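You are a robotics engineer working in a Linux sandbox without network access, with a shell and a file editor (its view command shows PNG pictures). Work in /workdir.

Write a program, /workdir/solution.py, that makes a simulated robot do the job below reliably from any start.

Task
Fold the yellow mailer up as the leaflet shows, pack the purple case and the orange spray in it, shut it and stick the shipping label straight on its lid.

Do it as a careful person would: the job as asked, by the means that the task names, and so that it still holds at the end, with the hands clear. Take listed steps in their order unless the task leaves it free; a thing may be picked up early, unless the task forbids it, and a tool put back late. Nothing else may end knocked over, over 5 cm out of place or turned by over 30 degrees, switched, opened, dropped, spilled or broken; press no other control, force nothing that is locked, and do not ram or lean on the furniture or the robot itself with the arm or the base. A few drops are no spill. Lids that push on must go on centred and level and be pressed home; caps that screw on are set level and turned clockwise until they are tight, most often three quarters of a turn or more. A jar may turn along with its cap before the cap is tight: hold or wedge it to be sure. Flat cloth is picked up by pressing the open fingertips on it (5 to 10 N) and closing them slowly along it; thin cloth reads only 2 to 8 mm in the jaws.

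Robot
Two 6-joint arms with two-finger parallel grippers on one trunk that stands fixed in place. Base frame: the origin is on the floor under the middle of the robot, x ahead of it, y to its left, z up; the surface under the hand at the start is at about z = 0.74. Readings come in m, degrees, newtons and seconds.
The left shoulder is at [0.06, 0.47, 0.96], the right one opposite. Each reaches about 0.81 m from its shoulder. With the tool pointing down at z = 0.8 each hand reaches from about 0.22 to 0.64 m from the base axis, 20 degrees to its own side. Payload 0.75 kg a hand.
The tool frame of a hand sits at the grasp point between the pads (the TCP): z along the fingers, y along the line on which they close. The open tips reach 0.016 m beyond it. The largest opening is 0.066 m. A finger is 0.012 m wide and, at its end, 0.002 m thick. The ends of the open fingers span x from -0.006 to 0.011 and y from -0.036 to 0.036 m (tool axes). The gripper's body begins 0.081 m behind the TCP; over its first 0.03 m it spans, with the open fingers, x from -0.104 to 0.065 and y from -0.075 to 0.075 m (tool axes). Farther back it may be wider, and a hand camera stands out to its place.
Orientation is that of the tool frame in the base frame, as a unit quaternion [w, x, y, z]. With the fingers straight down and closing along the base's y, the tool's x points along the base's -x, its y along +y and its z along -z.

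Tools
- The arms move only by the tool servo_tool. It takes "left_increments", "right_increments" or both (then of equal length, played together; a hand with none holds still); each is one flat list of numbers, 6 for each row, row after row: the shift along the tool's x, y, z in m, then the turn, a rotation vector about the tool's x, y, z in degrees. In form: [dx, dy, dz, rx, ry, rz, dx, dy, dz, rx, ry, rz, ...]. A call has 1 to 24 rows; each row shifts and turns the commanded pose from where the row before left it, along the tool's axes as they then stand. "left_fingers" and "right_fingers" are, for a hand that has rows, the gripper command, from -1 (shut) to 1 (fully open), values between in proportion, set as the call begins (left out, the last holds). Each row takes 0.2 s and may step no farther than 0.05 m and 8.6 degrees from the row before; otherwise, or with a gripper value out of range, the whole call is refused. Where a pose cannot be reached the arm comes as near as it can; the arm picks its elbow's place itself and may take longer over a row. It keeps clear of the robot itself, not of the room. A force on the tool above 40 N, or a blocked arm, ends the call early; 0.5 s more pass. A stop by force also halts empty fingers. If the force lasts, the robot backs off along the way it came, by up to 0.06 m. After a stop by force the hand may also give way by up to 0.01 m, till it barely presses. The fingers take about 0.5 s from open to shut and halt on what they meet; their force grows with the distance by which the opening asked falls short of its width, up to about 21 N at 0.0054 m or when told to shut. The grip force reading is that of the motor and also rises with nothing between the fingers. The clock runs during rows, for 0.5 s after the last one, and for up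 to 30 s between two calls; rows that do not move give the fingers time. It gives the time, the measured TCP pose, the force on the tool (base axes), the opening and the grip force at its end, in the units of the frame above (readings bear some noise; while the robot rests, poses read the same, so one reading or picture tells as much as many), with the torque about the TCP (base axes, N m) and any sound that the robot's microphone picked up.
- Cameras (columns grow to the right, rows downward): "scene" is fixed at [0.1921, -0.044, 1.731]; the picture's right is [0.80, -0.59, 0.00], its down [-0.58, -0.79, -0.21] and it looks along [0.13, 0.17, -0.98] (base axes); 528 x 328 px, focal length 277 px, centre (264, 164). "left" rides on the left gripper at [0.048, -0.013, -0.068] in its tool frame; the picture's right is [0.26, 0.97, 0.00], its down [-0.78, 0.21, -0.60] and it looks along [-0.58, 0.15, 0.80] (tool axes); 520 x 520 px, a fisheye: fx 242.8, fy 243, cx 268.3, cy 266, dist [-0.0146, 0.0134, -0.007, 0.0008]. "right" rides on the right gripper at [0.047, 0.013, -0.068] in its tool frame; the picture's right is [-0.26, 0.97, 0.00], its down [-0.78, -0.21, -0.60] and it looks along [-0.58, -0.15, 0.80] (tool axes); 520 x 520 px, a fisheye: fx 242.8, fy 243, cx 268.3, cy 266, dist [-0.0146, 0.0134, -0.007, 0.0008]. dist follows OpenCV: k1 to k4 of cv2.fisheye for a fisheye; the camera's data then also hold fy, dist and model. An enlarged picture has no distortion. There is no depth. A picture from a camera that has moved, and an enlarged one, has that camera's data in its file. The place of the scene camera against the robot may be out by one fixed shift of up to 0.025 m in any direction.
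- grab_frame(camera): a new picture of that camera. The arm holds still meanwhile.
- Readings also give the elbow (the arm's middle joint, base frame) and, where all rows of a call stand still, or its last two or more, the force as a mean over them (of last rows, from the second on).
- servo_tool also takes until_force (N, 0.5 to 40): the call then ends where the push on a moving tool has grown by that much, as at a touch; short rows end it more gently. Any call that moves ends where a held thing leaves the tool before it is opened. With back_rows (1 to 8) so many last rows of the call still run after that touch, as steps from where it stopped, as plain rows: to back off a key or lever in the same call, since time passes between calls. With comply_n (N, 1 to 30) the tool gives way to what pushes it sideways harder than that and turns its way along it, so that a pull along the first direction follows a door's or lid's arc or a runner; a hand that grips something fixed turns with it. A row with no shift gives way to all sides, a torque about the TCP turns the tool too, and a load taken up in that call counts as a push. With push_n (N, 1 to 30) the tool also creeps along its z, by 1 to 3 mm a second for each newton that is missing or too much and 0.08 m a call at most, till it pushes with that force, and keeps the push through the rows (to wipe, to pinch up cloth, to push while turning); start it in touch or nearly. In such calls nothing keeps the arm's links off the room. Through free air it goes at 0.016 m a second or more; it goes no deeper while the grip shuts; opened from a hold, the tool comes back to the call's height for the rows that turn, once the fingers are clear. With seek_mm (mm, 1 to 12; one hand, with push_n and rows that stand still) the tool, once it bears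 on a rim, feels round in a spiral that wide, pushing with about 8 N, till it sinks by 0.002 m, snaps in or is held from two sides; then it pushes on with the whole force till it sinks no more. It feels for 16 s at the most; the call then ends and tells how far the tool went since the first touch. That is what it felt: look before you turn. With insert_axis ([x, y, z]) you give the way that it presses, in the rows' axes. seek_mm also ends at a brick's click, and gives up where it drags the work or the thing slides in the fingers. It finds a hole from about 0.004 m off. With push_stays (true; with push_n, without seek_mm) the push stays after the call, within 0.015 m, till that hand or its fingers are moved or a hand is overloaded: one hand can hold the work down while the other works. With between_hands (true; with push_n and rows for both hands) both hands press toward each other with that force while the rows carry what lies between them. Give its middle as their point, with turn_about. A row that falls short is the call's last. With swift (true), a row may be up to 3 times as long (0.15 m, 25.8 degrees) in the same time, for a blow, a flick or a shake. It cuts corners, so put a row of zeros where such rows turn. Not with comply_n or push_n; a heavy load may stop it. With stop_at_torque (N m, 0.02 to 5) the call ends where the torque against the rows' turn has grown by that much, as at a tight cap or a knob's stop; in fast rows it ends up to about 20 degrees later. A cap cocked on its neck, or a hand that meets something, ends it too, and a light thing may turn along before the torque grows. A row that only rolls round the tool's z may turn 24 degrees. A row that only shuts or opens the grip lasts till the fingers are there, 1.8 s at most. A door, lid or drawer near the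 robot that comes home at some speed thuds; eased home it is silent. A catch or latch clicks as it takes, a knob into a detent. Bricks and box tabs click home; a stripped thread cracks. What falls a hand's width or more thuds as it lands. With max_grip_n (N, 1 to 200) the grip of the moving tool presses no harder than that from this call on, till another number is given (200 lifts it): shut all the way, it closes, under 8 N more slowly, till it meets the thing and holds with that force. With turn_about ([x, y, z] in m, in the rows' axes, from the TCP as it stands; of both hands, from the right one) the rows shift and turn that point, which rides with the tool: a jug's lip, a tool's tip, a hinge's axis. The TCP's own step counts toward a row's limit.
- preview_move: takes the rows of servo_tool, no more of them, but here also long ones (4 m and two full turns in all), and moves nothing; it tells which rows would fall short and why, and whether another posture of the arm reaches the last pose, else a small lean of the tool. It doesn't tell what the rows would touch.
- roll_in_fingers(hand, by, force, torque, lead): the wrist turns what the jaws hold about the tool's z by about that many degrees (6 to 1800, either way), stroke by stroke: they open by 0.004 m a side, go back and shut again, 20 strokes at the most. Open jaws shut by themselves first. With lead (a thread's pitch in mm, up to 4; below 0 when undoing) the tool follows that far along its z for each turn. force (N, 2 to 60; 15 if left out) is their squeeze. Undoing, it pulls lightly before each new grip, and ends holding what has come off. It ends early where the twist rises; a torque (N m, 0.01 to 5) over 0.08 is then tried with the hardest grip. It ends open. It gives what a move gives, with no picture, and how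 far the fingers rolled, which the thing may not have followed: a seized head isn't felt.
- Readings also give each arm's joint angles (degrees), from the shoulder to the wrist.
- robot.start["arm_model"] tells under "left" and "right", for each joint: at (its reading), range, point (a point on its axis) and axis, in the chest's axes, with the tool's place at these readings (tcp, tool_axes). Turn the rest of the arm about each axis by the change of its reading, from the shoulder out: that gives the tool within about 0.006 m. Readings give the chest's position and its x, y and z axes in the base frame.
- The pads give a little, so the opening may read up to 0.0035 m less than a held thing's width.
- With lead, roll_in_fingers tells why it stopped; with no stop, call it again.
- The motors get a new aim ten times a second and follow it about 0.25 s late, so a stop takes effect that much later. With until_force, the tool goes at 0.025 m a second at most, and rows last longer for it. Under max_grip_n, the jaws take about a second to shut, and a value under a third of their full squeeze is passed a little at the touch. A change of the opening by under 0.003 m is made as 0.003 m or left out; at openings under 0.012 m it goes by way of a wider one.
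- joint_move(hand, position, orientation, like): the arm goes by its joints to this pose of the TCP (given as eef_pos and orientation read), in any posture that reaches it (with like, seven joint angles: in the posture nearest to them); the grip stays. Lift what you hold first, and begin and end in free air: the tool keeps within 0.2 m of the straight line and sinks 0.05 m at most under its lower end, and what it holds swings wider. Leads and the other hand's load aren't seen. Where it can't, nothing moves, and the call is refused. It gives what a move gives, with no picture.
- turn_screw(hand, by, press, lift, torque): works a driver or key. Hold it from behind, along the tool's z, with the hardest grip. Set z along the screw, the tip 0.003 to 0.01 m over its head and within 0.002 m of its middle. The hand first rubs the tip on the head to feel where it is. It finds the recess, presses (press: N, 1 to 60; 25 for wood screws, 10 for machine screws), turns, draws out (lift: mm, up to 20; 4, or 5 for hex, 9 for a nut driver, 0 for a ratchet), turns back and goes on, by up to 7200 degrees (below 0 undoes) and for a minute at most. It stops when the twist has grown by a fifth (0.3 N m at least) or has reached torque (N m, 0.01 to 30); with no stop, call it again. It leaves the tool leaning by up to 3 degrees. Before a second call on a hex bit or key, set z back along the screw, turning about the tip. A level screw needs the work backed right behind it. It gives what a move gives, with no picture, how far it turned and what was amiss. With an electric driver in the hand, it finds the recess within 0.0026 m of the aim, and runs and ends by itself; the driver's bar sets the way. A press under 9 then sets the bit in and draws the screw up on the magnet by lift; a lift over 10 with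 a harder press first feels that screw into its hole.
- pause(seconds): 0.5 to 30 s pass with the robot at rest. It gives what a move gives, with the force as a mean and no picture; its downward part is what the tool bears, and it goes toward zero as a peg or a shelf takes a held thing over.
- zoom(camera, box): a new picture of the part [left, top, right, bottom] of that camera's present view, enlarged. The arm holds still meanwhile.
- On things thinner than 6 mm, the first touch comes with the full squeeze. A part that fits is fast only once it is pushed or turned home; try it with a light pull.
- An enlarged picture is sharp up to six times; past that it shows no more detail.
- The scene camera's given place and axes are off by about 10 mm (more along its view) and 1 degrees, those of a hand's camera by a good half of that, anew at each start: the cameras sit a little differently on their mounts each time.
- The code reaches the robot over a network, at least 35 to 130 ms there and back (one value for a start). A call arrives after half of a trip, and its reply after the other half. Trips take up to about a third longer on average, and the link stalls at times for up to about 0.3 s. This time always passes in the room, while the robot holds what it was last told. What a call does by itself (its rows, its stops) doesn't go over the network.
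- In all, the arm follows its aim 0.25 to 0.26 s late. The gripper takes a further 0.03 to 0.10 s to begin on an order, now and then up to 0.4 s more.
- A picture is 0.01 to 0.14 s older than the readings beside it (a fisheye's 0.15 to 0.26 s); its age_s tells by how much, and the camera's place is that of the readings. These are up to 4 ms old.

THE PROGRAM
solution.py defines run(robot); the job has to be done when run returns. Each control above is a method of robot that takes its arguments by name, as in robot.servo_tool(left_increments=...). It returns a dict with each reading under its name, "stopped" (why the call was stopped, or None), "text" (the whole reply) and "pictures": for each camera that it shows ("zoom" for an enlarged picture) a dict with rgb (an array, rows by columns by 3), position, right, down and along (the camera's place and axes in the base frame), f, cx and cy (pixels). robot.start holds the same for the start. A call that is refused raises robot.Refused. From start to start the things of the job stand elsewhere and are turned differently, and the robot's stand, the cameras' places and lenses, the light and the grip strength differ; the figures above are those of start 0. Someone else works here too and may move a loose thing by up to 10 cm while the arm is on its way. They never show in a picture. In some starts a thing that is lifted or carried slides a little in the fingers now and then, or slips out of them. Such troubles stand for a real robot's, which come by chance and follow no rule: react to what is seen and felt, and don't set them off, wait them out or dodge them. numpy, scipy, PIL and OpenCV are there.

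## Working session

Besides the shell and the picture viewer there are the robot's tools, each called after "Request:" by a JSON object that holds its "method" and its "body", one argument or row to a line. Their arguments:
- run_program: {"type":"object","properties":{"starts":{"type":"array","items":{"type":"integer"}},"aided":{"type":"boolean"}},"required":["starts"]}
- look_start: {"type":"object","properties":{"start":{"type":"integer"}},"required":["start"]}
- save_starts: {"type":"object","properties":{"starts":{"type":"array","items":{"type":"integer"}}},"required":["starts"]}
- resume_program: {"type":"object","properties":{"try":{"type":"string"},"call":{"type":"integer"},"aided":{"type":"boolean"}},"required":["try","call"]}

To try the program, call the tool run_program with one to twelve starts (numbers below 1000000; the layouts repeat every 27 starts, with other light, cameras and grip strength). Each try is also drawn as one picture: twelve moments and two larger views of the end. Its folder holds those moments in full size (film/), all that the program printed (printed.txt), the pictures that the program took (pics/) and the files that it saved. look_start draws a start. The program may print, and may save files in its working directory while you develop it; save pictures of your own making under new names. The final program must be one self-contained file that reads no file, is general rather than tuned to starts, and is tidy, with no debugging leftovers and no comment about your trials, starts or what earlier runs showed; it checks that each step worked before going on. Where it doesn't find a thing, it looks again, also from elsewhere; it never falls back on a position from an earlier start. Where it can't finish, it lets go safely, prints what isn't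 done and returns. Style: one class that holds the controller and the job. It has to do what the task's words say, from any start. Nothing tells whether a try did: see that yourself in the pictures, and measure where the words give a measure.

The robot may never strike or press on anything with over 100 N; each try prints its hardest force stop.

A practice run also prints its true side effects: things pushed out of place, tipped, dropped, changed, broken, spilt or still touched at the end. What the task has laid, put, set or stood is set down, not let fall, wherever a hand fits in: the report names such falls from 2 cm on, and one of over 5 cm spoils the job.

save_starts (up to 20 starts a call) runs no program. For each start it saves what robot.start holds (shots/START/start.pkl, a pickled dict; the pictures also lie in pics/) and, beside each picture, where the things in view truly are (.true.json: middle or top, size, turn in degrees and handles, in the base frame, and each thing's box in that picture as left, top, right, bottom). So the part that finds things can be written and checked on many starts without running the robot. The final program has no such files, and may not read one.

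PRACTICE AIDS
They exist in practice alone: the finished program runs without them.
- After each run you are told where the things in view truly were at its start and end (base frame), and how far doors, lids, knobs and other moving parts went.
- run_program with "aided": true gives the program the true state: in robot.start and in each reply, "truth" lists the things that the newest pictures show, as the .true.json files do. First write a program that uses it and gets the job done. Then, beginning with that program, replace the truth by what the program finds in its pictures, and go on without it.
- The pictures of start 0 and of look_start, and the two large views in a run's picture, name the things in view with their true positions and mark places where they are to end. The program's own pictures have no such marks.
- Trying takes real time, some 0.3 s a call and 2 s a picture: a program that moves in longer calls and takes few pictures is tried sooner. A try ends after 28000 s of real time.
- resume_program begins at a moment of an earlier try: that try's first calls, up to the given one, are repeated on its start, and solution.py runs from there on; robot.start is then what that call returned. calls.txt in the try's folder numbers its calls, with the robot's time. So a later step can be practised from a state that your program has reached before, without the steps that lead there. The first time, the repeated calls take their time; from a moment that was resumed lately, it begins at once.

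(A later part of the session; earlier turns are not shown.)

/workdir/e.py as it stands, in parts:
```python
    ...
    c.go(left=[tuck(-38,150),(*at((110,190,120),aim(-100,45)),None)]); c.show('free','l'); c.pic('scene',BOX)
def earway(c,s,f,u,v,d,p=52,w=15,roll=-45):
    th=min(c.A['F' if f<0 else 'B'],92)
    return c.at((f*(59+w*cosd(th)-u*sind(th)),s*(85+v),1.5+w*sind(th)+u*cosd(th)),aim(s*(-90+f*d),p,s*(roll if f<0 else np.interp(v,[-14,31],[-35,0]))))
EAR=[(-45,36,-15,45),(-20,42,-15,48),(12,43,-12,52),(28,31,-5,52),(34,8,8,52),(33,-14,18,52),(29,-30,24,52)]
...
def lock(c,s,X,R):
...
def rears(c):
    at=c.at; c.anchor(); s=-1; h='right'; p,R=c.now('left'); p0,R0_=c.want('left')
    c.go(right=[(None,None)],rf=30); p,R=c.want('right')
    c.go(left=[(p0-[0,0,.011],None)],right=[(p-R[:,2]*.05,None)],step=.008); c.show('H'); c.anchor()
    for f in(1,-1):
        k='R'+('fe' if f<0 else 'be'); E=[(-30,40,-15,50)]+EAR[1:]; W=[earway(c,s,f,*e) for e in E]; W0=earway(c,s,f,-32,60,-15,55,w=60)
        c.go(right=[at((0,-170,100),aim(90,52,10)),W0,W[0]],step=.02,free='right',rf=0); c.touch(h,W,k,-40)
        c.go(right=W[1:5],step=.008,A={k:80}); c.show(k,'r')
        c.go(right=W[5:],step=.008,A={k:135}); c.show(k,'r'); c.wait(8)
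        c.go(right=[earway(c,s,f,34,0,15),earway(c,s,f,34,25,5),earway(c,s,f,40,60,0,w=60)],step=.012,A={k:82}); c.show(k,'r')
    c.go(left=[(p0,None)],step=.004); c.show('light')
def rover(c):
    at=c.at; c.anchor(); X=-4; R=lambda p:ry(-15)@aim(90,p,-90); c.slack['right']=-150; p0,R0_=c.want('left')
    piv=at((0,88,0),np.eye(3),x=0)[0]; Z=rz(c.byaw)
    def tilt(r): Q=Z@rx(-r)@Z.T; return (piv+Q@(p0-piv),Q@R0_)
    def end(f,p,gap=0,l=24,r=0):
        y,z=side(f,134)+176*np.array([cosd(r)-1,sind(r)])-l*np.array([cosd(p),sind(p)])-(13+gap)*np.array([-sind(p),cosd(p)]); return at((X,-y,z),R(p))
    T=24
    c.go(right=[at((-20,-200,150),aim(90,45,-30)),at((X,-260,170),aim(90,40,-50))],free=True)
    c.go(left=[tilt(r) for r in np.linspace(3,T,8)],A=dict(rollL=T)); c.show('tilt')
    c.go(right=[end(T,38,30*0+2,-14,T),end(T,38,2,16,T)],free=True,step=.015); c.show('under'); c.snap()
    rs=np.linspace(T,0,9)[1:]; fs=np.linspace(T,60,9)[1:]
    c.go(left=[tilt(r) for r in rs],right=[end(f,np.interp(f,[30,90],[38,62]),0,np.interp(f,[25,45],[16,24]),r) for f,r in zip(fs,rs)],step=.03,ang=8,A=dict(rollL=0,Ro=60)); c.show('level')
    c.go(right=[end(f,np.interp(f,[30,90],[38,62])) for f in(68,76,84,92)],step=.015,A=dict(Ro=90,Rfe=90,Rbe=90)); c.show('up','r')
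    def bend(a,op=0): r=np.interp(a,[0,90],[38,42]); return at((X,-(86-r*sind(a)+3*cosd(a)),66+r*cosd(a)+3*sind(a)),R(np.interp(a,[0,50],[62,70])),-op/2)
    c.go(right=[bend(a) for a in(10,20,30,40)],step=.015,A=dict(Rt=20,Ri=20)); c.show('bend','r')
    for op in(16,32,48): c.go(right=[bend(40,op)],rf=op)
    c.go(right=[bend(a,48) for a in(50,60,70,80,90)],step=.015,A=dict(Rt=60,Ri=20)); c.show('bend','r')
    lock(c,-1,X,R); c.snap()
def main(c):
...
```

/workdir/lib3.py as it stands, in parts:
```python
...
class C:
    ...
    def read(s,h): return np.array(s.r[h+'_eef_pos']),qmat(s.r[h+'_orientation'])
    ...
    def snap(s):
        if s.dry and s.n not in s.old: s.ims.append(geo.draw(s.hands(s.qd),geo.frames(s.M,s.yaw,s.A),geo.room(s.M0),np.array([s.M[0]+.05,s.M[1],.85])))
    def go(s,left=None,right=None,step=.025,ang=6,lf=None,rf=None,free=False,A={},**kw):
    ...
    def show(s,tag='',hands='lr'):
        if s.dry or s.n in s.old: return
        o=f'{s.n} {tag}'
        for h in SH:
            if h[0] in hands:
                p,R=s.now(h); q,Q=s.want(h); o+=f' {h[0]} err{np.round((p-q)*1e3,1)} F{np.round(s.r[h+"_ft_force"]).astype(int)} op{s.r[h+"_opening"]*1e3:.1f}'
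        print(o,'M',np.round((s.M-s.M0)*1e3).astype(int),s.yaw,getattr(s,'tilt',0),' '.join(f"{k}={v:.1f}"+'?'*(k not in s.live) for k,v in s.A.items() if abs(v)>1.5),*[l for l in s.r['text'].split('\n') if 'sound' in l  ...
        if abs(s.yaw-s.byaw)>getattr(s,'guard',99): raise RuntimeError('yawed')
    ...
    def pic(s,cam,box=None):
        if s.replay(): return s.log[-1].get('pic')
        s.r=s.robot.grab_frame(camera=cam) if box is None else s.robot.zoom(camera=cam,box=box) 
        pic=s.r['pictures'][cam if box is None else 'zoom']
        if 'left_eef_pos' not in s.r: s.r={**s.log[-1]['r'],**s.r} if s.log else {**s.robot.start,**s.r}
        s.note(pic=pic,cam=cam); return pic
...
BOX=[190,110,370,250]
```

```bash
cd /workdir; cat lib3.py; echo -----; cat b.sh r.sh; wc -l *.py
```

```text
import json, pickle, os, sys
sys.path.insert(0,'/workdir'); import geo
np.set_printoptions(precision=4,suppress=True,linewidth=200)
TIP=np.array([0,0,.017])
def aim(az,pitch,roll=0): return rz(az)@ry(pitch)@rx(roll)@R0
def down(az,tx=0,ty=0):
    "mount toward az; fingers point down and by tx, ty degrees toward +x, +y"
    return rot([ty,-tx,0])@aim(az,90)
def sind(a): return np.sin(np.radians(a))
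def cosd(a): return np.cos(np.radians(a))
class C:
    def __init__(s,robot,cal='/workdir/cal0.pkl',resume=None):
        s.slack={}; s.robot=robot; s.r=robot.start; s.log=[]; s.n=0; s.cal=pickle.load(open(cal,'rb')); s.dry=type(robot).__name__=='Dry'
        s.qc={h:ik(h,*s.read(h),joints(s.r,h)) for h in SH}; s.op={h:.066 for h in SH}
        s.qd=dict(s.qc); s.dir={h:np.zeros(6) for h in SH}; s.trim={h:(np.array([[.17,0,0,0,0],[.9,.07,-.22,-.14,0],[.38,.03,0,-.1,0],[.2,0,-.3,-.2,0],[.12,.2,.12,-.5,0],[.2,0,.25,0,0]]),np.array([np.diag(np.square(v)) for v in [[.07,0,.07,0,.1],[.2,.03,.25,.04,.1],[.12,.03,.15,.08,.1],[.1,.1,.3,.3,.1],[.08,.1,.12,.2,.1],[.1,0,.3,0,.1]]])) for h in SH}
        s.M0=np.array([.3,.076] if resume else [t for t in s.r['truth'] if t['name']=='yellow mailer'][0]['centre'][:2]); s.M=s.M0.copy(); s.yaw=0; s.A={}; s.ims=[]; s.seen={}; s.bM=s.M.copy(); s.byaw=0; s.things={t['name']:t for t in s.r['truth']}
        s.old={l['n']:l for l in pickle.load(open(f'/workdir/runs/{resume[0]}/log.pkl','rb')) if l['n']<=resume[1]} if resume else {}
        if resume: s.M0=s.old[1]['state'][5].copy()
    def replay(s):
        "calls that were made in the earlier try are not made again"
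        if s.n+1 not in s.old: return False
        l=s.old[s.n+1]; s.n+=1; s.r=l['r']; s.log.append(l); s.live=[]
        s.qc,s.qd,s.dir,s.trim,s.op,s.M,s.yaw,s.A,s.bM,s.byaw,s.things=[dict(v) if isinstance(v,dict) else v for v in l['state']]
        return True
    def state(s): return (dict(s.qc),dict(s.qd),dict(s.dir),dict(s.trim),dict(s.op),s.M,s.yaw,dict(s.A),s.bM,s.byaw,dict(s.things))
    def anchor(s): s.bM=s.M.copy(); s.byaw=s.yaw
    def at(s,P,R,y=0,*k,x=3.5):
        "box millimetres (z over the board) -> waypoint; y = offset of the touching point along the tool's y"
        Z=rz(s.byaw); R=Z@R; return (np.array([*s.bM,.748])+Z@np.array(P,float)*1e-3-R@[x*1e-3,y*1e-3,0],R,*k)
    def on(s,k,P,**A):
        "flat millimetres on panel k -> box millimetres"
        R,t=geo.frames((0,0),0,{**s.A,**A})[k]; return R@np.array(P,float)+(t-[0,0,.748])*1e3
    def read(s,h): return np.array(s.r[h+'_eef_pos']),qmat(s.r[h+'_orientation'])
    def true(s,h,q):
        a=s.cal[h]; p,R=fk(h,q+a[0]); B=rot(a[2,3:]); R=B@R
        return SH[h]+B@(p-SH[h])+a[2,:3]*1e-3+R@TIP,R
    def solve(s,h,p,R,near):
        a=s.cal[h]; B=rot(a[2,3:]); q=ik(h,SH[h]+B.T@(p-R@TIP-a[2,:3]*1e-3-SH[h]),B.T@R,near+a[0])
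        if q is not None and s.slack.get(h): q=ik(h,SH[h]+B.T@(p-R@TIP-a[2,:3]*1e-3-SH[h]),B.T@R); q[5]=a[0][5]+np.clip((q[5]-a[0][5]-s.slack[h]+180)%360-180+s.slack[h],-170,170)
        if q is None or (q-a[0]<LO+2).any() or (q-a[0]>HI-2).any(): raise RuntimeError(f'unreachable {h} {p} {q}')
        return q-a[0]
    def q(s,h): return ik(h,*s.read(h),joints(s.r,h))
    def now(s,h): return s.true(h,s.q(h))
    def want(s,h): return s.true(h,s.qd[h])
    def feat(s,h,q,d):
        g=grav(h,q)-[0,6.5,3.6,0,0,0]; return np.c_[d,d*np.where([0,1,1,0,0,0],g,abs(g)),np.ones(6),g,np.ones(6)]
    def lead(s,h,q,d): return (s.feat(h,q,d)*s.trim[h][0]).sum(1)*(not s.dry)
    def learn(s,h,moved):
        W,P=s.trim[h]; W=W.copy(); P=P.copy(); q=s.q(h); F=s.feat(h,q,s.dir[h]); keep=np.exp(-moved/25)
        for j in range(6):
            A=np.diag([1,1,1,1,keep]); W[j]=A@W[j]; P[j]=A@P[j]@A; P[j][4,4]+=(1-keep**2)*.15**2+.03**2
            if abs(s.dir[h][j])<1: continue
            k=P[j]@F[j]/(F[j]@P[j]@F[j]+[.13,.15,.18,.4,.2,.4][j]**2); W[j]+=k*np.clip(s.qc[h][j]-q[j]-F[j]@W[j],-.8,.8); P[j]-=np.outer(k,F[j]@P[j])
        s.trim[h]=(W,P)
    def plan(s,h,way,step,ang):
        p,R=s.want(h); q=s.qd[h]; out=[]
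        for el in way:
            if len(el)==3:
                near=q if el[2] is None else np.array([0,0,90,*el[2]]); g=s.solve(h,np.array(el[0],float),el[1],near); q0=q
                path=[fk(h,q0+(g-q0)*t) for t in np.linspace(0,1,21)]
                n=int(np.ceil(20*max(max(np.linalg.norm(a[0]-b[0])/step,np.linalg.norm(rvec(a[1].T@b[1]))/ang) for a,b in zip(path,path[1:]))))
                n=max(n,int(abs(g-q0).max()/10)+1)
                out+=[q0+(g-q0)*i/n for i in range(1,n+1)]; q=g; p,R=s.true(h,q); continue
            P,Q=el
            P=p if P is None else np.array(P,float); Q=R if Q is None else Q
            w=rvec(R.T@Q); n=int(max(1,np.ceil(np.linalg.norm(P-p)/step-1e-6),np.ceil(np.linalg.norm(w)/ang-1e-6)))
            for i in range(1,n+1): q=s.solve(h,p+(P-p)*i/n,R@rot(w*i/n),q); out.append(q)
            p,R=P,Q
        return out
    def hands(s,q): return {h:geo.hand(h,*s.true(h,q[h]),s.op[h],q[h]) for h in SH}
    def check(s,Q,A):
        out={}; n=len(next(iter(Q.values()))); A0=dict(s.A)
        for i in range(n):
            a={**A0,**{k:A0.get(k,0)+(v-A0.get(k,0))*(i+1)/n for k,v in A.items() if k!='dM'}}
            for k,v in geo.clear(s.hands({**s.qd,**{h:v[i] for h,v in Q.items()}}),geo.frames(s.M+np.array(A.get('dM',(0,0)))*1e-3*(i+1)/n,s.yaw,a),geo.room(s.M0),.006,s.things).items(): k=(k[0],k[1].rstrip('+-'),k[2]); out[k]=min(v,out.get(k,1))
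        s.A.update(A); s.M=s.M+np.array(s.A.pop('dM',(0,0)))*1e-3; dq={h:np.abs(np.diff([s.qd[h]]+v,axis=0)).max() for h,v in Q.items()}
        print(s.n+1,'J',{h[0]:np.round(v[-1]).astype(int).tolist() for h,v in Q.items()},*[f'dq{h[0]}={v:.0f}' for h,v in dq.items() if v>11],'|',' '.join(f'{k[0]}.{k[1]}/{k[2]}={v*1e3:.0f}' for k,v in out.items() if k not in s.seen or v<s.seen[k]-.002)); s.seen=out
    def touch(s,h,way,k,lo=0,hi=180,op=None):
        "dev: angle to which each waypoint pushes panel k, and where it touches"
        if not s.dry: return
        o=[]
        for w in way:
            P=geo.hand(h,w[0],w[1],s.op[h] if op is None else op*1e-3); G=np.vstack(list(P.values())); tag='-'
            for a in np.arange(hi,lo-1,-2):
                R,t=geo.frames(s.M,s.yaw,{**s.A,k:a})[k]; L=(G-t)@R; m=(abs(L[:,2])<.004)
                if m.any():
                    d=geo.polysdf(geo.PAN[k][3],L[m]); i=d.argmin()
                    if d[i]<.0005: tag=f"{a:.0f}({abs(L[m][i,0])*1e3:.0f},{abs(L[m][i,1])*1e3:.0f})"; break
            o.append(tag)
        print('   touch',k,*o)
    def snap(s):
        if s.dry and s.n not in s.old: s.ims.append(geo.draw(s.hands(s.qd),geo.frames(s.M,s.yaw,s.A),geo.room(s.M0),np.array([s.M[0]+.05,s.M[1],.85])))
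    def go(s,left=None,right=None,step=.025,ang=6,lf=None,rf=None,free=False,A={},**kw):
        q0=dict(s.qd)
        if s.replay():
            while not s.log[-1].get('end',True): s.replay()
            return s.r
        Q={h:s.plan(h,w,step,ang) for h,w in(('left',left),('right',right)) if w}
        n=max(len(v) for v in Q.values())
        for v in Q.values(): v+=[v[-1]]*(n-len(v))
        for h,f in(('left',lf),('right',rf)):
            if f is not None: s.op[h]=f*1e-3
        if s.dry: s.check(Q,A)
        T=[]
        for i in range(n):
            qc={}
            for h,v in Q.items():
                s.dir[h]=np.clip(s.dir[h]+(v[i]-s.qd[h])/.15,-1,1); s.qd[h]=v[i]; qc[h]=v[i]+s.lead(h,v[i],s.dir[h])
            T.append(qc)
        if lf is not None: kw['left_fingers']=lf/33-1
        if rf is not None: kw['right_fingers']=rf/33-1
        def row(h,a,b): p,R=fk(h,a); P,W=fk(h,b); return np.r_[R.T@(P-p),rvec(R.T@W)]
        stops=0
        while T:
            rows={h:[] for h in T[0]}; idx=[]; n=0
            for qc in T:
                k=max(int(max(np.linalg.norm(r[:3])/.048,np.linalg.norm(r[3:])/8.4))+1 for r in[row(h,s.qc[h],qc[h]) for h in qc])
                if len(idx)+k>24: break
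                for h in qc:
                    v=np.linspace(s.qc[h],qc[h],k+1); rows[h]+=[row(h,a,b) for a,b in zip(v,v[1:])]; s.qc[h]=qc[h]
                idx+=[n]*k; n+=1
            s.r=s.robot.servo_tool(**{h+'_increments':np.ravel(v).tolist() for h,v in rows.items()},**kw); s.note(end=n==len(T) and not s.r['stopped'])
            for l in s.r['text'].split('\n'):
                if 'out of reach' in l: print(s.n,l); raise RuntimeError('clipped')
            if s.r['stopped']:
                s.show('STOP'); print('STOP',s.r['stopped']); stops+=1
                if 'left the tool' not in s.r['stopped'] or stops>3: raise RuntimeError('stop')
                n=idx[int(s.r['stopped'].split('row ')[1].split()[0])-1]; T=[{**s.qc,**t} for t in T]; s.qc={h:s.q(h) for h in SH}
            T=T[n:]
        for h in Q:
            if free is True or (free and h in free): s.learn(h,abs(s.qd[h]-q0[h]).max())
        s.log[-1]['state']=s.state()
        return s.r
    def note(s,**extra):
        s.n+=1
        if not s.dry:
            s.live=[geo.NAMES.get(t['name'].replace('yellow mailer ','')) for t in s.r.get('truth',[])]
            for t in s.r.get('truth',[]):
                n=t['name'].replace('yellow mailer ','')
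                if n in geo.NAMES: s.A[geo.NAMES[n]]=t['now']
                elif n=='yellow mailer': s.M=np.array(t['centre'][:2]); s.yaw=(t['yaw']+180)%180-90; s.tilt=t['tilt']
                s.things[n]=t
            T={geo.NAMES.get(t['name'].replace('yellow mailer ','')):t for t in s.r.get('truth',[])}; Z=rz(s.yaw).T
            def ang(k):
                a=Z@T[k]['axis']*(1 if k[0]=='L' else -1); return np.degrees(np.arctan2(a[2]*(-1 if k[1]=='f' else 1),a[0]))%360
            for k,ks in(('F',('Lfe','Rfe')),('B',('Lbe','Rbe'))):
                for j in ks:
                    if k not in T and j in T: s.A[k]=(ang(j)+90)%360-90; s.live.append(k)
            for j in('Lw','Rw'):
                if 'B' not in s.live and j in T and 'lid' in T: s.A['B']=(ang(j)-s.A['lid']+90)%360-90; s.live.append('B')
            if 'B' not in s.live and 'lid' in T:
                d=Z@(np.array(T['lid']['centre'])-T['lid']['pivot']); s.A['B']=(np.degrees(np.arctan2(d[2],d[0]))-s.A['lid']+90)%360-90; s.live.append('B')
        s.log.append(dict(n=s.n,state=s.state(),r={k:v for k,v in s.r.items() if k!="pictures"},**extra))
    def show(s,tag='',hands='lr'):
        if s.dry or s.n in s.old: return
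        o=f'{s.n} {tag}'
        for h in SH:
            if h[0] in hands:
                p,R=s.now(h); q,Q=s.want(h); o+=f' {h[0]} err{np.round((p-q)*1e3,1)} F{np.round(s.r[h+"_ft_force"]).astype(int)} op{s.r[h+"_opening"]*1e3:.1f}'
        print(o,'M',np.round((s.M-s.M0)*1e3).astype(int),s.yaw,getattr(s,'tilt',0),' '.join(f"{k}={v:.1f}"+'?'*(k not in s.live) for k,v in s.A.items() if abs(v)>1.5),*[l for l in s.r['text'].split('\n') if 'sound' in l or 'click' in l or 'hear' in l])
        if abs(s.yaw-s.byaw)>getattr(s,'guard',99): raise RuntimeError('yawed')
    def wait(s,t):
        if not s.replay(): s.r=s.robot.pause(seconds=t); s.note()
    def pic(s,cam,box=None):
        if s.replay(): return s.log[-1].get('pic')
        s.r=s.robot.grab_frame(camera=cam) if box is None else s.robot.zoom(camera=cam,box=box) 
        pic=s.r['pictures'][cam if box is None else 'zoom']
        if 'left_eef_pos' not in s.r: s.r={**s.log[-1]['r'],**s.r} if s.log else {**s.robot.start,**s.r}
        s.note(pic=pic,cam=cam); return pic
    def save(s):
        pickle.dump(s.log,open('log.pkl','wb'))
        if s.ims: geo.cv2.imwrite('/workdir/tmp/a.png',np.vstack(s.ims)[...,::-1])
def run(robot):
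    c=C(robot,resume=globals().get('RESUME'))
    try: main(c)
    except (RuntimeError,robot.Refused) as e: print('ERR',e)
    finally: c.save()
BOX=[190,110,370,250]
-----
cd /workdir; cat kin.py lib3.py e.py > solution.py; python3 dry.py $1
# r.sh RUN N : set the resume point (no args: none), build and dry-run
cd /workdir; sed -i '/^RESUME=/d' e.py; [ -n "$1" ] && sed -i "1i RESUME=('$(basename runs/$1_*)',$2)" e.py; sh b.sh
   25 dry.py
  187 e.py
   95 geo.py
   44 kin.py
   46 lib0.py
   49 lib1.py
  101 lib2.py
  178 lib3.py
   13 pv.py
  409 solution.py
   12 tools.py
   60 vis.py
 1219 total
```

```bash
cd /workdir; cat kin.py; echo -----; cat geo.py; echo ----; cat dry.py; echo; sh r.sh 051 116 | tail -60 | cut -c1-200
```

```text
import numpy as np
from scipy.spatial.transform import Rotation as Rot
DOWN=np.array([[-1,0,0],[0,1,0],[0,0,-1.]])
R0=np.array([[0,0,1],[0,1,0],[-1,0,0.]])
SH={'left':np.array([.06,.47,.96]),'right':np.array([.06,-.47,.96])}
SG={'left':np.array([-1,1,1,-1,1,-1.]),'right':np.ones(6)}
LO=np.array([-175,-104,2,-175,-105,-175.]);HI=np.array([175,70,178,175,126,175.])
TOOL=.1997
def rx(a): c,s=np.cos(np.radians(a)),np.sin(np.radians(a)); return np.array([[1,0,0],[0,c,-s],[0,s,c]])
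def ry(a): c,s=np.cos(np.radians(a)),np.sin(np.radians(a)); return np.array([[c,0,s],[0,1,0],[-s,0,c]])
def rz(a): c,s=np.cos(np.radians(a)),np.sin(np.radians(a)); return np.array([[c,-s,0],[s,c,0],[0,0,1]])
def rot(v): return Rot.from_rotvec(np.radians(np.asarray(v,float))).as_matrix()
def rvec(R): return np.degrees(Rot.from_matrix(R).as_rotvec())
def qmat(q): return Rot.from_quat([q[1],q[2],q[3],q[0]]).as_matrix()
def frame(z,y):
    z=np.array(z,float);z/=np.linalg.norm(z);y=np.array(y,float);y-=z*(y@z);y/=np.linalg.norm(y)
    return np.c_[np.cross(y,z),y,z]
def fk(h,q,all=False):
    A=rz(q[0])@ry(q[1]); e=SH[h]+A@[.06,0,.3]; B=A@ry(q[2]-90); w=e+B@[.3,0,0]
    R=B@rx(q[3])@ry(q[4])@rx(q[5])@R0; p=w+TOOL*R[:,2]
    return (p,R,e,w) if all else (p,R)
def ik(h,p,R,near=None):
    w=np.asarray(p)-TOOL*R[:,2]-SH[h]; az=np.degrees(np.arctan2(w[1],w[0])); r=np.hypot(w[0],w[1]); d=np.linalg.norm(w)
    a=np.hypot(.06,.3); b=.3; off=np.degrees(np.arctan2(.06,.3))
    if d>a+b-1e-4: return None
    bend=np.degrees(np.arccos((d*d-a*a-b*b)/(2*a*b))); 
    q2=np.degrees(np.arctan2(r,w[2])-np.arccos((a*a+d*d-b*b)/(2*a*d)))-off; q3=bend+off
    M=(rz(az)@ry(q2+q3-90)).T@R@R0.T
    q5=np.degrees(np.arccos(np.clip(M[0,0],-1,1))); q4=np.degrees(np.arctan2(M[1,0],-M[2,0])); q6=np.degrees(np.arctan2(M[0,1],M[0,2]))
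    wr=lambda x:(x+180)%360-180
    s=[np.array([az,q2,q3,q4,q5,q6]),np.array([az,q2,q3,wr(q4+180),-q5,wr(q6+180)])]
    if near is None: return s[0]
    return min(s,key=lambda q:np.abs(q-near).sum())
def joints(r,h): return np.delete(np.array(r[h+'_joint angles'],float),2)*SG[h]
def axes(h,q):
    A=rz(q[0]); B=A@ry(q[1]+q[2]-90); C=B@rx(q[3]); p,R,e,w=fk(h,q,True)
    return np.array([[0,0,1],A[:,1],A[:,1],B[:,0],C[:,1],R[:,2]]),np.array([SH[h],SH[h],e,w,w,w])
def jac(h,q,p):
    ax,pt=axes(h,q); return np.c_[np.cross(ax,p-pt),ax].T
def grav(h,q):
    p,R,e,w=fk(h,q,True); ax,pt=axes(h,q); t=np.zeros(6)
    for m,c,n in[(.8,SH[h]+(e-SH[h])*.68,2),(.73,e+(w-e)*.62,3),(.95,w+R[:,2]*.105-R[:,0]*.013,6)]:
        t[:n]+=(ax[:n]*np.cross(c-pt[:n],[0,0,-9.81*m])).sum(1)
    return t
-----
"offline geometry: articulated blank, grippers, room; clearances and drawing (dev only)"
import numpy as np, cv2
from kin import *
def mir(P,sx,sy): return [(x*sx,y*sy) for x,y in P]
def sym(P): return P+[(x,-y) for x,y in P[::-1]]
EAR=[(62.1,85),(119.9,85),(118.1,115.2),(103.8,140),(66,140),(62.1,135.6)]
WING=[(124.8,77),(125.9,85.9),(129.8,94.6),(136.4,103.7),(146.7,113.7),(160.9,124),(173,131.1),(211.3,131.2),(230.6,77)]
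# name: parent, pivot, axis, polygon
PAN={'floor':(None,(0,0),(0,0),sym([(-59,88),(59,88)])),
 'F':('floor',(-59,0),(0,1),sym([(-111.4,.1),(-112.8,5.2),(-116.7,9.2),(-122.1,10.8),(-122.2,85.3),(-59,85.3)])),
 'B':('floor',(59,0),(0,-1),sym([(59,85.3),(122,85.3)])),
 'lid':('B',(122,0),(0,-1),sym([(122,77.8),(237,77.8)])),
 'tuck':('lid',(237,0),(0,-1),sym([(237,72.7),(271.9,72.7),(280.3,71),(287.5,66.2),(292.2,59.1),(293.9,50.7)]))}
for n,s in(('L',1),('R',-1)):
    PAN[n+'fe']=('F',(0,85*s),(s,0),mir(EAR,-1,s)); PAN[n+'be']=('B',(0,85*s),(s,0),mir(EAR,1,s)); PAN[n+'w']=('lid',(0,77*s),(s,0),mir(WING,1,s))
    PAN[n+'o']=('floor',(0,88*s),(s,0),mir([(-60.7,88),(60.7,88),(60.7,151),(-60.7,151)],1,s))
    PAN[n+'t']=(n+'o',(0,151*s),(s,0),mir([(-56.4,151),(56.4,151),(56.4,158),(-56.4,158)],1,s))
    PAN[n+'i']=(n+'t',(0,158*s),(s,0),mir([(-56.4,158),(56.4,158),(53.4,219.3),(43.5,219.3),(40.5,222.2),(21.5,222.2),(18.5,219.3),(-18.5,219.3),(-21.5,222.2),(-40.5,222.2),(-43.5,219.3),(-53.4,219.3)],1,s))
NAMES={'front wall':'F','back wall':'B','lid':'lid','tuck flap':'tuck'}
for n,s in(('L','left '),('R','right ')): NAMES.update({s+'front ear':n+'fe',s+'back ear':n+'be',s+'lid wing':n+'w',s+'outer wall':n+'o',s+'wall top':n+'t',s+'inner wall':n+'i'})
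def frames(M,yaw,A):
    "flat coordinates (m, z=0 mid card) -> world"
    R=rz(yaw); t=np.array([M[0],M[1],.7495])
    for k,ax,pv in(('pitch',(0,-1,0),(-.059,0,0)),('rollL',(-1,0,0),(0,.088,0)),('rollR',(1,0,0),(0,-.088,0))):
        Q=rot(np.array(ax)*A.get(k,0)); t=t+R@(pv-Q@pv); R=R@Q
    T={'floor':(R,t)}
    for n,(par,pv,ax,_) in PAN.items():
        if par:
            R,t=T[par]; Q=rot(np.array([*ax,0])*A.get(n,0)); p=np.array([*pv,0])*1e-3; T[n]=(R@Q,t+R@(p-Q@p))
    return T
def polysdf(P,G):
    P=np.array(P,float)*1e-3; a=P[None]; b=np.roll(P,-1,0)[None]; g=G[:,None,:2]; e=b-a
    t=np.clip(((g-a)*e).sum(-1)/(e*e).sum(-1),0,1); d=np.linalg.norm(g-a-e*t[...,None],axis=-1).min(1)
    cr=((a[...,1]>g[...,1])!=(b[...,1]>g[...,1]))&(g[...,0]<a[...,0]+(g[...,1]-a[...,1])*e[...,0]/np.where(e[...,1]==0,1e-9,e[...,1]))
    d=np.where(cr.sum(1)%2,-d,d); z=abs(G[:,2])-.0015
    return np.minimum(np.maximum(d,z),0)+np.hypot(np.maximum(d,0),np.maximum(z,0))
def boxsdf(lo,hi,G):
    d=np.maximum(np.array(lo)-G,G-np.array(hi)); return np.minimum(d.max(1),0)+np.linalg.norm(np.maximum(d,0),axis=1)
SEC=[(0,-2,9,0,2),(-8,-5,10.5,0,4.5),(-50,-20.5,18,4.4,23),(-68,-27,27,6,25),(-90,-27,27,7,26)]
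def ring(x0,x1,y0,y1,z,st):
    nx,ny=int((x1-x0)/st)+2,int((y1-y0)/st)+2
    return [(x,y,z) for x in np.linspace(x0,x1,nx) for y in(y0,y1)]+[(x,y,z) for y in np.linspace(y0,y1,ny) for x in(x0,x1)]
S_=np.array(SEC[::-1],float)
FING=np.array([p for z in[*np.arange(0,-90,-2.)] for p in ring(*[np.interp(z,S_[:,0],S_[:,k]) for k in(1,2,3,4)],z,4 if z>-20 else 9)])*1e-3
def blocks(h): 
    c=-13 if h=='left' else 13
    return {'rail':((-19,-76,-117),(19,76,-88)),'cam':((36,c-14,-112),(65,c+14,-84)),'mount':((-116,-24,-158),(-40,24,-108)),'body':((-40,-38,-150),(38,38,-100)),'wrist':((-33,-33,-250),(33,33,-150))}
def surf(lo,hi,st=8):
    g=np.stack(np.meshgrid(*[np.linspace(a,b,int((b-a)/st)+2) for a,b in zip(lo,hi)],indexing='ij'),-1).reshape(-1,3)
    return g[((g==lo)|(g==hi)).any(1)]*1e-3
BODY={h:{k:surf(*v) for k,v in blocks(h).items()} for h in SH}
def hand(h,p,R,op,q=None):
    P={'f+':FING+[0,op/2,0],'f-':(FING+[0,op/2,0])*[1,-1,1],**BODY[h]}; P={k:p+v@R.T for k,v in P.items()}
    if q is not None:
        _,_,e,w=fk(h,q,True); u=(w-e)/.3; n=frame(u,[0,0,1])
        P['arm']=np.array([e+u*t+.035*(n[:,0]*np.cos(a)+n[:,1]*np.sin(a)) for t in np.linspace(0,.3,20) for a in np.arange(0,6.28,.6)])
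    return P
def room(M0):
    x,y=M0[:2]
    return {'platform':((-.3,-.62,.775),(.177,.62,.848)),'board':((x-.133,y-.39,.6),(x+.317,y+.39,.748)),'feeder':((x+.094,y-.372,.7),(x+.212,y-.252,.823)),'label':((x+.07,y-.337,.8225),(x+.15,y-.287,.8235)),'table':((.1,-.6,.6),(1,.7,.74)),**{f'leaflet{i}':((x+.35+i*.015,y-.2,.7),(x+.6,y+.22,.745+i*.013)) for i in range(0,8)}}
from scipy.spatial import cKDTree
def clear(H,T,Rm,lim=.012,things={}):
    "H: hand -> parts; returns {(hand,part,obstacle):distance} for all below lim"
    out={}
    for h,P in H.items():
        for k,G in P.items():
            lo,hi=G.min(0)-lim,G.max(0)+lim
            for n,b in Rm.items():
                if (lo<b[1]).all() and (hi>b[0]).all(): out[h[0],k,n]=boxsdf(*b,G).min()
            for n in('purple case','orange spray'):
                if n in things: t=things[n]; sz=np.array(t['size'])/2; out[h[0],k,n[7:]]=boxsdf(-sz,sz,(G-t['centre'])@rz(t['yaw'])).min()
            for n,(R,t) in T.items():
                L=(G-t)@R; poly=np.array(PAN[n][3])*1e-3; m=(abs(L[:,2])<lim+.002)&(L[:,:2]>poly.min(0)-lim).all(1)&(L[:,:2]<poly.max(0)+lim).all(1)
                if m.any(): out[h[0],k,n]=polysdf(PAN[n][3],L[m]).min()
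    if len(H)==2:
        for k,G in H['left'].items():
            for j,Q in H['right'].items():
                if (G.min(0)-.03<Q.max(0)).all() and (G.max(0)+.03>Q.min(0)).all(): out['l',k,'r '+j]=cKDTree(Q).query(G[::2],distance_upper_bound=.03)[0].min()-.012
    return {k:v for k,v in out.items() if v<lim}
def draw(H,T,Rm,c,views=((180,89.9),(0,0),(90,0),(40,30)),size=380,span=.6):
    ims=[]
    for az,el in views:
        W=rz(az)@ry(el); d,r,u=W[:,0],-W[:,1],W[:,2]
        if el>80: r,u=np.array([0,-1,0]),np.array([1,0,0])
        im=np.full((size,size,3),255,np.uint8); px=lambda G:np.round(np.c_[(G-c)@r,-(G-c)@u]*size/span+size/2).astype(np.int32); it=[]
        for n,(lo,hi) in Rm.items():
            G=np.array([[x,y,z] for x in(lo[0],hi[0]) for y in(lo[1],hi[1]) for z in(max(lo[2],.74),hi[2])]); cv2.polylines(im,[cv2.convexHull(px(G))],True,(90,160,90))
        for n,(R,t) in T.items():
            G=np.c_[np.array(PAN[n][3])*1e-3,np.zeros(len(PAN[n][3]))]@R.T+t; it.append((G.mean(0)@d,px(G),(235,190,50) if R[:,2]@d<0 else (200,140,30)))
        for h,P in H.items():
            for k,G in P.items(): it.append((G.mean(0)@d,cv2.convexHull(px(G)),(120,130,200) if h=='left' else (200,120,120)))
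        for _,P,col in sorted(it,key=lambda a:-a[0]):
            o=im.copy(); cv2.fillPoly(o,[P],col); im=cv2.addWeighted(o,.7,im,.3,0); cv2.polylines(im,[P],True,(40,40,40))
        ims.append(im)
    return np.hstack(ims)
----
"dry run of solution.py with a perfect stand-in robot: catches crashes and unreachable poses"
import sys,pickle,numpy as np,os
from kin import *
class Dry:
    class Refused(Exception): pass
    def __init__(s,start): s.start=start; s.r=dict(start); s.q={h:joints(start,h) for h in SH}; s.P={h:(np.array(start[h+'_eef_pos']),qmat(start[h+'_orientation'])) for h in SH}
    def servo_tool(s,**a):
        r=dict(s.r)
        for h in SH:
            p,R=s.P[h]
            for row in np.reshape(a.get(h+'_increments',[]),(-1,6)):
                if np.linalg.norm(row[:3])>.05 or np.linalg.norm(row[3:])>8.6: print('REFUSED',h,row)
                p=p+R@row[:3]; R=R@rot(row[3:]); s.q[h]=ik(h,p,R,s.q[h])
            s.P[h]=(p,R); x=Rot.from_matrix(R).as_quat()
            r[h+'_eef_pos']=list(p); r[h+'_orientation']=[x[3],*x[:3]]; r[h+'_joint angles']=list(np.insert(s.q[h]*SG[h],2,0))
        s.r=r; return r
    def grab_frame(s,camera): return {**s.r,'pictures':s.pics}
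    def zoom(s,camera,box): return {**s.r,'pictures':{'zoom':s.pics[camera]}}
    def pause(s,seconds): return s.r
if __name__=='__main__':
    g={}; exec(open('solution.py').read(),g); st=pickle.load(open(f'shots/{sys.argv[1] if len(sys.argv)>1 else 0}/start.pkl','rb')); pics=st['pictures']
    import json,glob; st['truth']=sum((json.load(open(f))['things'] for f in sorted(glob.glob(f'shots/{sys.argv[1] if len(sys.argv)>1 else 0}/pics/*.true.json'))),[])
    if g.get('RESUME'):
        st=[l for l in pickle.load(open(f"runs/{g['RESUME'][0]}/log.pkl",'rb')) if l['n']==g['RESUME'][1]][0]['r']; st['pictures']=pics
    d=Dry(st); d.pics=pics; os.chdir('tmp'); g['run'](d)

   touch Lbe -38(95,140) -6(104,137) 28(99,139) 50(99,139) 86(78,119) 122(78,120) 144(77,124)
117 J {'l': [-40, 30, 100, -9, 45, 147]} | l.f/Li=-1 l.f/Lfe=4 l.f/Lo=1 r.f/Rbe=-1 l.f/Lbe=4
118 J {'l': [-40, 32, 99, -6, 46, 144]} | 
119 J {'l': [-40, 32, 99, -6, 46, 144]} | l.f/Lfe=2 l.f/Lbe=1 l.f/Lo=-1 l.f/Lt=5
120 J {'l': [-40, 32, 99, -6, 46, 144]} | 
121 J {'l': [-41, 33, 98, -2, 49, 140]} | 
122 J {'l': [-41, 33, 98, -2, 49, 140]} | l.f/Lfe=2 l.f/Lbe=1 l.f/Lo=-1 l.f/Lt=3
123 J {'l': [-41, 33, 98, -2, 49, 140]} | 
124 J {'l': [-41, 34, 98, -1, 49, 139]} | l.cam/Lw=6
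125 J {'l': [-41, 34, 98, -1, 49, 139]} | l.f/Lfe=-1 l.f/Lbe=-1 l.f/Lo=-1 l.f/Lt=-1
126 J {'l': [-37, 31, 104, -13, 40, 152]} | l.cam/Lw=3
127 J {'l': [-42, 35, 96, 2, 52, 137]} | 
128 J {'l': [-40, 33, 100, -3, 47, 142]} | 
129 J {'r': [39, 43, 92, 88, 30, -115]} | 
130 J {'l': [-40, 34, 100, -3, 45, 142], 'r': [36, 35, 101, 87, 33, -117]} | l.f/floor=-0 l.cam/lid=3 l.cam/Lw=1 l.f/board=3
131 J {'r': [34, 58, 58, 47, 60, -93]} dqr=15 | r.mount/Rw=4
   touch Rbe -22(104,137) -10(104,137) 26(104,139) 50(77,125) 86(78,119) 122(77,120) 144(76,123)
132 J {'r': [45, 45, 84, 52, 30, -59]} | r.f/Rbe=-1
133 J {'r': [51, 48, 79, 31, 20, -5]} | r.mount/Rw=-1 r.mount/lid=-1 r.mount/tuck=6
135 J {'r': [39, 36, 93, 53, 39, -88]} dqr=11 | 
136 J {'r': [55, 32, 114, 111, 16, -80]} dqr=20 | 
   touch Rfe -18(87,140) -8(87,140) 24(83,139) 50(77,126) 86(77,121) 120(77,124) 142(77,131)
137 J {'r': [46, 44, 87, 55, 39, -47]} | r.f/Rfe=-1
138 J {'r': [47, 53, 67, 46, 54, -47]} | r.f/Rbe=1 r.rail/Rw=2
140 J {'r': [42, 31, 100, 57, 36, -45]} | 
141 J {'l': [-40, 33, 100, -3, 47, 142]} | 
142 J {'r': [23, 12, 115, 66, 53, -158]} | 
143 J {'l': [-29, 28, 114, -44, 31, 170]} | 
144 J {'r': [34, 22, 118, 98, 36, -170]} | r.f/Ri=6
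145 J {'l': [-40, 33, 100, -3, 47, 142], 'r': [44, 25, 108, 69, 23, -170]} | r.f/Ri=-1 l.cam/Lw=5 l.cam/lid=6
146 J {'r': [53, 32, 86, 12, 33, -137]} | 
147 J {'r': [56, 38, 75, 1, 43, -125]} | 
148 J {'r': [56, 37, 78, 1, 41, -126]} | 
149 J {'r': [55, 36, 80, 2, 40, -127]} | 
150 J {'r': [55, 35, 82, 2, 39, -127]} | 
151 J {'r': [56, 41, 76, 0, 40, -124]} | r.f/Ro=-0 r.f/Rt=3 r.f/Rfe=4
152 J {'r': [60, 51, 61, -11, 57, -114]} | r.f/Rbe=6 l.rail/r rail=-1
153 J {'r': [60, 53, 59, -13, 61, -113]} | 
154 J {'r': [60, 53, 59, -13, 61, -113]} | r.f/Rfe=3 r.f/Rbe=3 r.f/Ro=-0
155 J {'r': [60, 53, 59, -13, 61, -113]} | 
156 J {'r': [60, 56, 55, -14, 66, -112]} | 
157 J {'r': [60, 56, 55, -14, 66, -112]} | r.f/Rfe=3 r.f/Rbe=4 r.f/Ro=-0 r.f/Rt=4
158 J {'r': [60, 56, 55, -14, 66, -112]} | 
159 J {'r': [60, 56, 54, -15, 66, -111]} | 
160 J {'r': [60, 56, 54, -15, 66, -111]} | r.f/Rfe=-1 r.f/Rbe=2 r.f/Ro=-1 r.f/Rt=-1
161 J {'r': [58, 49, 70, -11, 49, -114]} | 
162 J {'r': [61, 58, 50, -16, 71, -111]} | l.rail/r rail=-3
163 J {'r': [60, 54, 59, -14, 62, -112]} | 
```

```bash
cd /workdir; python3 - <<'E'
s=open('e.py').read()
s=s.replace("def earway(c,s,f,u,v,d,p=52,w=15,roll=-45):","def earway(c,s,f,u,v,d,p=52,w=15,roll=-45):")
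s=s.replace("np.interp(v,[-14,31],[-35,0]))))","np.interp(v,[-14,31],[-35 if s>0 else -50,0]))))")
s=s.replace("E=[(-30,40,-15,50)]+EAR[1:]; W=[earway(c,s,f,*e) for e in E]; W0=earway(c,s,f,-32,60,-15,55,w=60)","E=[(-30,40,-15,50)]+EAR[1:] if f>0 else [(-30,40,5,52),(-15,42,0,52),(12,43,-5,52)]+EAR[3:]; W=[earway(c,s,f,*e) for e in E]; W0=earway(c,s,f,-32,60,E[0][2],55,w=60)")
s=s.replace("c.show('under'); c.snap()","c.show('under')").replace("lock(c,-1,X,R); c.snap()","lock(c,-1,X,R); c.pic('scene',BOX)")
s=s.replace("c.go(left=[(p0-[0,0,.011],None)]","c.go(left=[(p0-[0,0,.011],None)]")
open('e.py','w').write(s)
E
sh r.sh 051 116 | sed -n '16,30p' | cut -c1-200
```

```text
131 J {'r': [34, 58, 58, 47, 60, -93]} dqr=15 | r.mount/Rw=4
   touch Rbe -22(104,137) -10(104,137) 26(104,139) 50(77,125) 86(78,118) 122(77,118) 144(77,126)
132 J {'r': [44, 45, 84, 52, 30, -52]} | r.mount/Rw=-0 r.f/Rbe=-1
133 J {'r': [51, 48, 79, 32, 20, 10]} | r.mount/lid=3
135 J {'r': [39, 36, 93, 53, 39, -88]} dqr=13 | 
136 J {'r': [49, 35, 107, 72, 30, -61]} | r.f/Rfe=-1
   touch Rfe -6(96,139) 6(93,140) 26(83,138) 50(77,126) 86(77,121) 120(77,124) 142(77,131)
137 J {'r': [46, 44, 87, 55, 39, -47]} | 
138 J {'r': [47, 53, 67, 46, 54, -47]} | r.f/Rbe=1 r.rail/Rw=2
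140 J {'r': [42, 31, 100, 57, 36, -45]} | 
141 J {'l': [-40, 33, 100, -3, 47, 142]} | 
142 J {'r': [23, 12, 115, 66, 53, -158]} | 
143 J {'l': [-29, 28, 114, -44, 31, 170]} | 
144 J {'r': [34, 22, 118, 98, 36, -170]} | r.f/Ri=6
145 J {'l': [-40, 33, 100, -3, 47, 142], 'r': [44, 25, 108, 69, 23, -170]} | r.f/Ri=-1 l.cam/Lw=5 l.cam/lid=6
```

Request:
{"method": "resume_program", "body": {
  "try": "051_start0",
  "call": 116,
  "aided": true
}}

```text
start 0: the program ran to its end; ended at 378 s after 29 calls; force stops 0; side effects: order box left side is still touched; order box left inner is still touched; picture: runs/053_start0/film.png
truly, at the start (base frame, m): yellow mailer middle [0.3, 0.076, 0.749], turned -90.0 degrees; purple case middle [0.306, 0.376, 0.759], turned -174.0 degrees; yellow mailer inside top [0.304, 0.076, 0.751], turned -90.0 degrees; orange spray middle [0.539, 0.348, 0.765], turned -96.0 degrees; shipping label middle [0.41, -0.236, 0.823], turned -90.0 degrees; yellow mailer right back ear middle [0.389, -0.035, 0.749], turned to 0.0 degrees (shut 90.0, open 0.0); yellow mailer right outer wall middle [0.3, -0.044, 0.749], turned to 0.0 degrees (shut 90.0, open 0.0); yellow mailer right wall top middle [0.3, -0.079, 0.749], turned to -0.0 degrees (shut 90.0, open 0.0); yellow mailer right inner wall middle [0.3, -0.113, 0.749], turned to -0.0 degrees (shut 90.0, open 0.0); yellow mailer back wall middle [0.391, 0.076, 0.749], turned to -0.0 degrees (shut 90.0, open 0.0); packing board middle [0.392, 0.076, 0.744], turned -90.0 degrees; yellow mailer right lid wing middle [0.48, -0.024, 0.749], turned to 0.0 degrees (shut 90.0, open 0.0); yellow mailer right front ear middle [0.211, -0.035, 0.749], turned to -0.0 degrees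 (shut 90.0, open 0.0); yellow mailer lid middle [0.479, 0.076, 0.749], turned to 0.0 degrees (shut 90.0, open 0.0); yellow mailer front wall middle [0.21, 0.076, 0.749], turned to 0.0 degrees (shut 90.0, open 0.0); label feeder middle [0.453, -0.236, 0.785], turned -90.0 degrees
truly, at the end (base frame, m): yellow mailer middle [0.42, 0.106, 0.789], turned -77.0 degrees; purple case middle [0.307, 0.376, 0.759], turned -174.0 degrees; yellow mailer inside top [0.424, 0.107, 0.79], turned -77.0 degrees; orange spray middle [0.54, 0.349, 0.765], turned -96.0 degrees; shipping label middle [0.411, -0.236, 0.823], turned -90.0 degrees; yellow mailer left outer wall middle [0.401, 0.198, 0.783], turned to 89.7 degrees (shut 90.0, open 0.0); yellow mailer left inner wall middle [0.402, 0.192, 0.786], turned to 99.8 degrees (shut 90.0, open 0.0); yellow mailer left wall top middle [0.402, 0.208, 0.813], turned to 80.5 degrees (shut 90.0, open 0.0); yellow mailer left back ear middle [0.434, 0.2, 0.78], turned to 89.5 degrees (shut 90.0, open 0.0); yellow mailer front wall middle [0.361, 0.107, 0.822], turned to 88.2 degrees (shut 90.0, open 0.0); yellow mailer back wall middle [0.477, 0.13, 0.813], turned to 89.9 degrees (shut 90.0, open 0.0); packing board middle [0.393, 0.076, 0.744], turned -90.0 degrees; yellow mailer left lid wing middle [0.481, 0.258, 0.848], turned to -0.1 degrees (shut 90.0, open 0.0); yellow mailer right inner wall middle [0.459, -0.063, 0.864], turned to -0.0 degrees (shut 90.0, open 0.0); yellow mailer lid middle [0.502, 0.168, 0.887], turned to -26.6 degrees (shut 90.0, open 0.0); yellow mailer right front ear middle [0.404, 0.034, 0.854], turned to 85.4 degrees (shut 90.0, open 0.0)
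truly, parts that move: yellow mailer right back ear turns from 90 (shut) to 0 (open) degrees: 0 at the start, -19.8 to 143.3 on the way, 84.8 at the end; yellow mailer right outer wall turns from 90 (shut) to 0 (open) degrees: 0 at the start, 0 to 0.3 on the way, 0 at the end; yellow mailer right wall top turns from 90 (shut) to 0 (open) degrees: -0 at the start, -0 to 0.7 on the way, 0.6 at the end; yellow mailer right inner wall turns from 90 (shut) to 0 (open) degrees: -0 at the start, -0 to -0 on the way, -0 at the end; yellow mailer back wall turns from 90 (shut) to 0 (open) degrees: -0 at the start, -0 to 91.2 on the way, 89.9 at the end; yellow mailer right lid wing turns from 90 (shut) to 0 (open) degrees: 0 at the start, -1.5 to 0 on the way, -1.5 at the end; yellow mailer right front ear turns from 90 (shut) to 0 (open) degrees: -0 at the start, -9.1 to 144.5 on the way, 85.4 at the end; yellow mailer lid turns from 90 (shut) to 0 (open) degrees: 0 at the start, -26.7 to 0 on the way, -26.6 at the end
3.0 F=87.6 Rfe=-9.0? Lfe=89.5
125 close l err[ 2.  -2.8  5.3] F[-6  4  7] op23.8 M [97 21] -2.0 0 Lbe=89.5 Rbe=7.9 lid=-21.9? B=91.2 Lo=89.1 Lt=95.4 Li=66.6 F=87.6 Rfe=-9.0? Lfe=89.5
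126 rock l err[5.4 3.9 5.9] F[4 0 2] op11.2 M [100  18] -2.0 0 Lbe=89.6 Rbe=9.1 lid=-21.9? B=91.2 Lo=89.8 Lt=69.6 Li=108.0 F=87.6 Rfe=-9.0? Lfe=89.5
127 rock l err[4.6 0.1 4.5] F[-5  5  6] op8.9 M [100  18] -2.0 0 Lbe=89.8 Rbe=8.9 lid=-21.9? B=91.2 Lo=90.3 Lt=74.5 Li=105.7 F=87.1 Rfe=-9.0? Lfe=89.9
128 rock l err[ 3.9 -0.8  4.1] F[  8 -10  -1] op9.6 M [99 19] -2.0 1 Lbe=89.6 Rbe=8.0 lid=-21.9? B=91.2 Lo=89.8 Lt=74.2 Li=106.0 F=87.1 Rfe=-9.0? Lfe=89.5
129 rock l err[3.5 1.5 3. ] F[-8  9  6] op9.2 M [98 20] -2.0 1 Lbe=89.9 Rbe=8.1 lid=-21.9? B=91.2 Lo=90.3 Lt=80.1 Li=100.2 F=87.2 Rfe=-9.0? Lfe=89.9 heard: click, click
130 locked l err[3.8 0.6 3. ] F[ 7 -7 -3] op8.6 r err[-1.6  1.   3.4] F[ 3  3 -4] op2.0 M [98 20] -2.0 1 Lbe=89.6 Rbe=8.1 lid=-21.9? B=91.2 Lo=89.9 Lt=80.1 Li=100.2 F=87.3 Rfe=-9.0? Lfe=89.6
132 H l err[ 4.8  0.8 12.4] F[-6  5 23] op8.6 r err[-0.6  1.1 -1.9] F[10  8 -8] op30.0 M [99 21] -2.0 0 Lbe=89.8 lid=-21.9? B=91.1 Lo=90.3 Lt=80.1 Li=100.2 F=87.7 Rfe=-9.0? Lfe=89.8
134 Rbe r err[ 1.6 -2.7 -2.5] F[11  7 -9] op0.0 M [99 20] -2.0 0 Lbe=89.6 Rbe=80.3 lid=-21.9? B=91.1 Lo=90.0 Lt=80.2 Li=100.2 F=87.7 Rfe=-9.1 Lfe=89.6
135 Rbe r err[0.7 0.2 0.5] F[ -9 -12   4] op0.0 M [100  20] -2.0 0 Lbe=89.6 Rbe=142.0 lid=-21.9? B=90.0 Lo=90.0 Lt=80.3 Li=100.1 F=87.8 Rfe=-9.1? Lfe=89.6
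137 Rbe r err[-1.   1.  -1.9] F[ 9 10 -7] op0.0 M [101  20] -2.0 0 Lbe=89.6 Rbe=84.8 lid=-21.9? B=90.0 Lo=90.0 Lt=80.3 Li=100.0 F=87.7 Rfe=-9.1 Lfe=89.6
139 Rfe r err[-1.5 -0.3 -1.6] F[-11 -10   4] op0.0 M [101  20] -2.0 0 Lbe=89.6 Rbe=84.8 lid=-21.9? B=90.0 Lo=90.0 Lt=80.4 Li=100.0 F=88.3 Rfe=86.2 Lfe=89.6
140 Rfe r err[ 2.6 -0.5 -1.6] F[-12 -14   4] op0.0 M [101  20] -2.0 0 Lbe=89.6 Rbe=84.8 lid=-21.9? B=90.0 Lo=90.0 Lt=80.4 Li=100.0 F=88.1 Rfe=142.8 Lfe=89.6
142 Rfe r err[-0.5  1.2 -1.2] F[ 9  9 -6] op0.0 M [102  19] -2.0 0 Lbe=89.6 Rbe=84.8 lid=-21.9? B=90.0 Lo=90.0 Lt=80.5 Li=99.9 F=88.1 Rfe=85.5 Lfe=89.6
143 light l err[4.9 1.2 1.2] F[ 5 -4 -5] op8.3 r err[-0.9  0.6 -1.3] F[ 8  9 -7] op0.0 M [100  21] -2.0 0 Lbe=89.6 Rbe=84.8 lid=-21.9? B=90.0 Lo=89.9 Lt=80.5 Li=99.8 F=88.1 Rfe=85.4 Lfe=89.6
145 tilt l err[ 4.5 -1.9  5.6] F[ 9 -7 -2] op8.6 r err[-1.8  1.8 -1.6] F[ 9  6 -5] op0.0 M [120  30] 13.0 24 Lbe=89.5 Rbe=84.8? lid=-26.6 B=89.9 Lo=89.7 Lt=80.5 Li=99.8 F=88.2 Rfe=85.4? Lfe=89.5
ERR yawed
```

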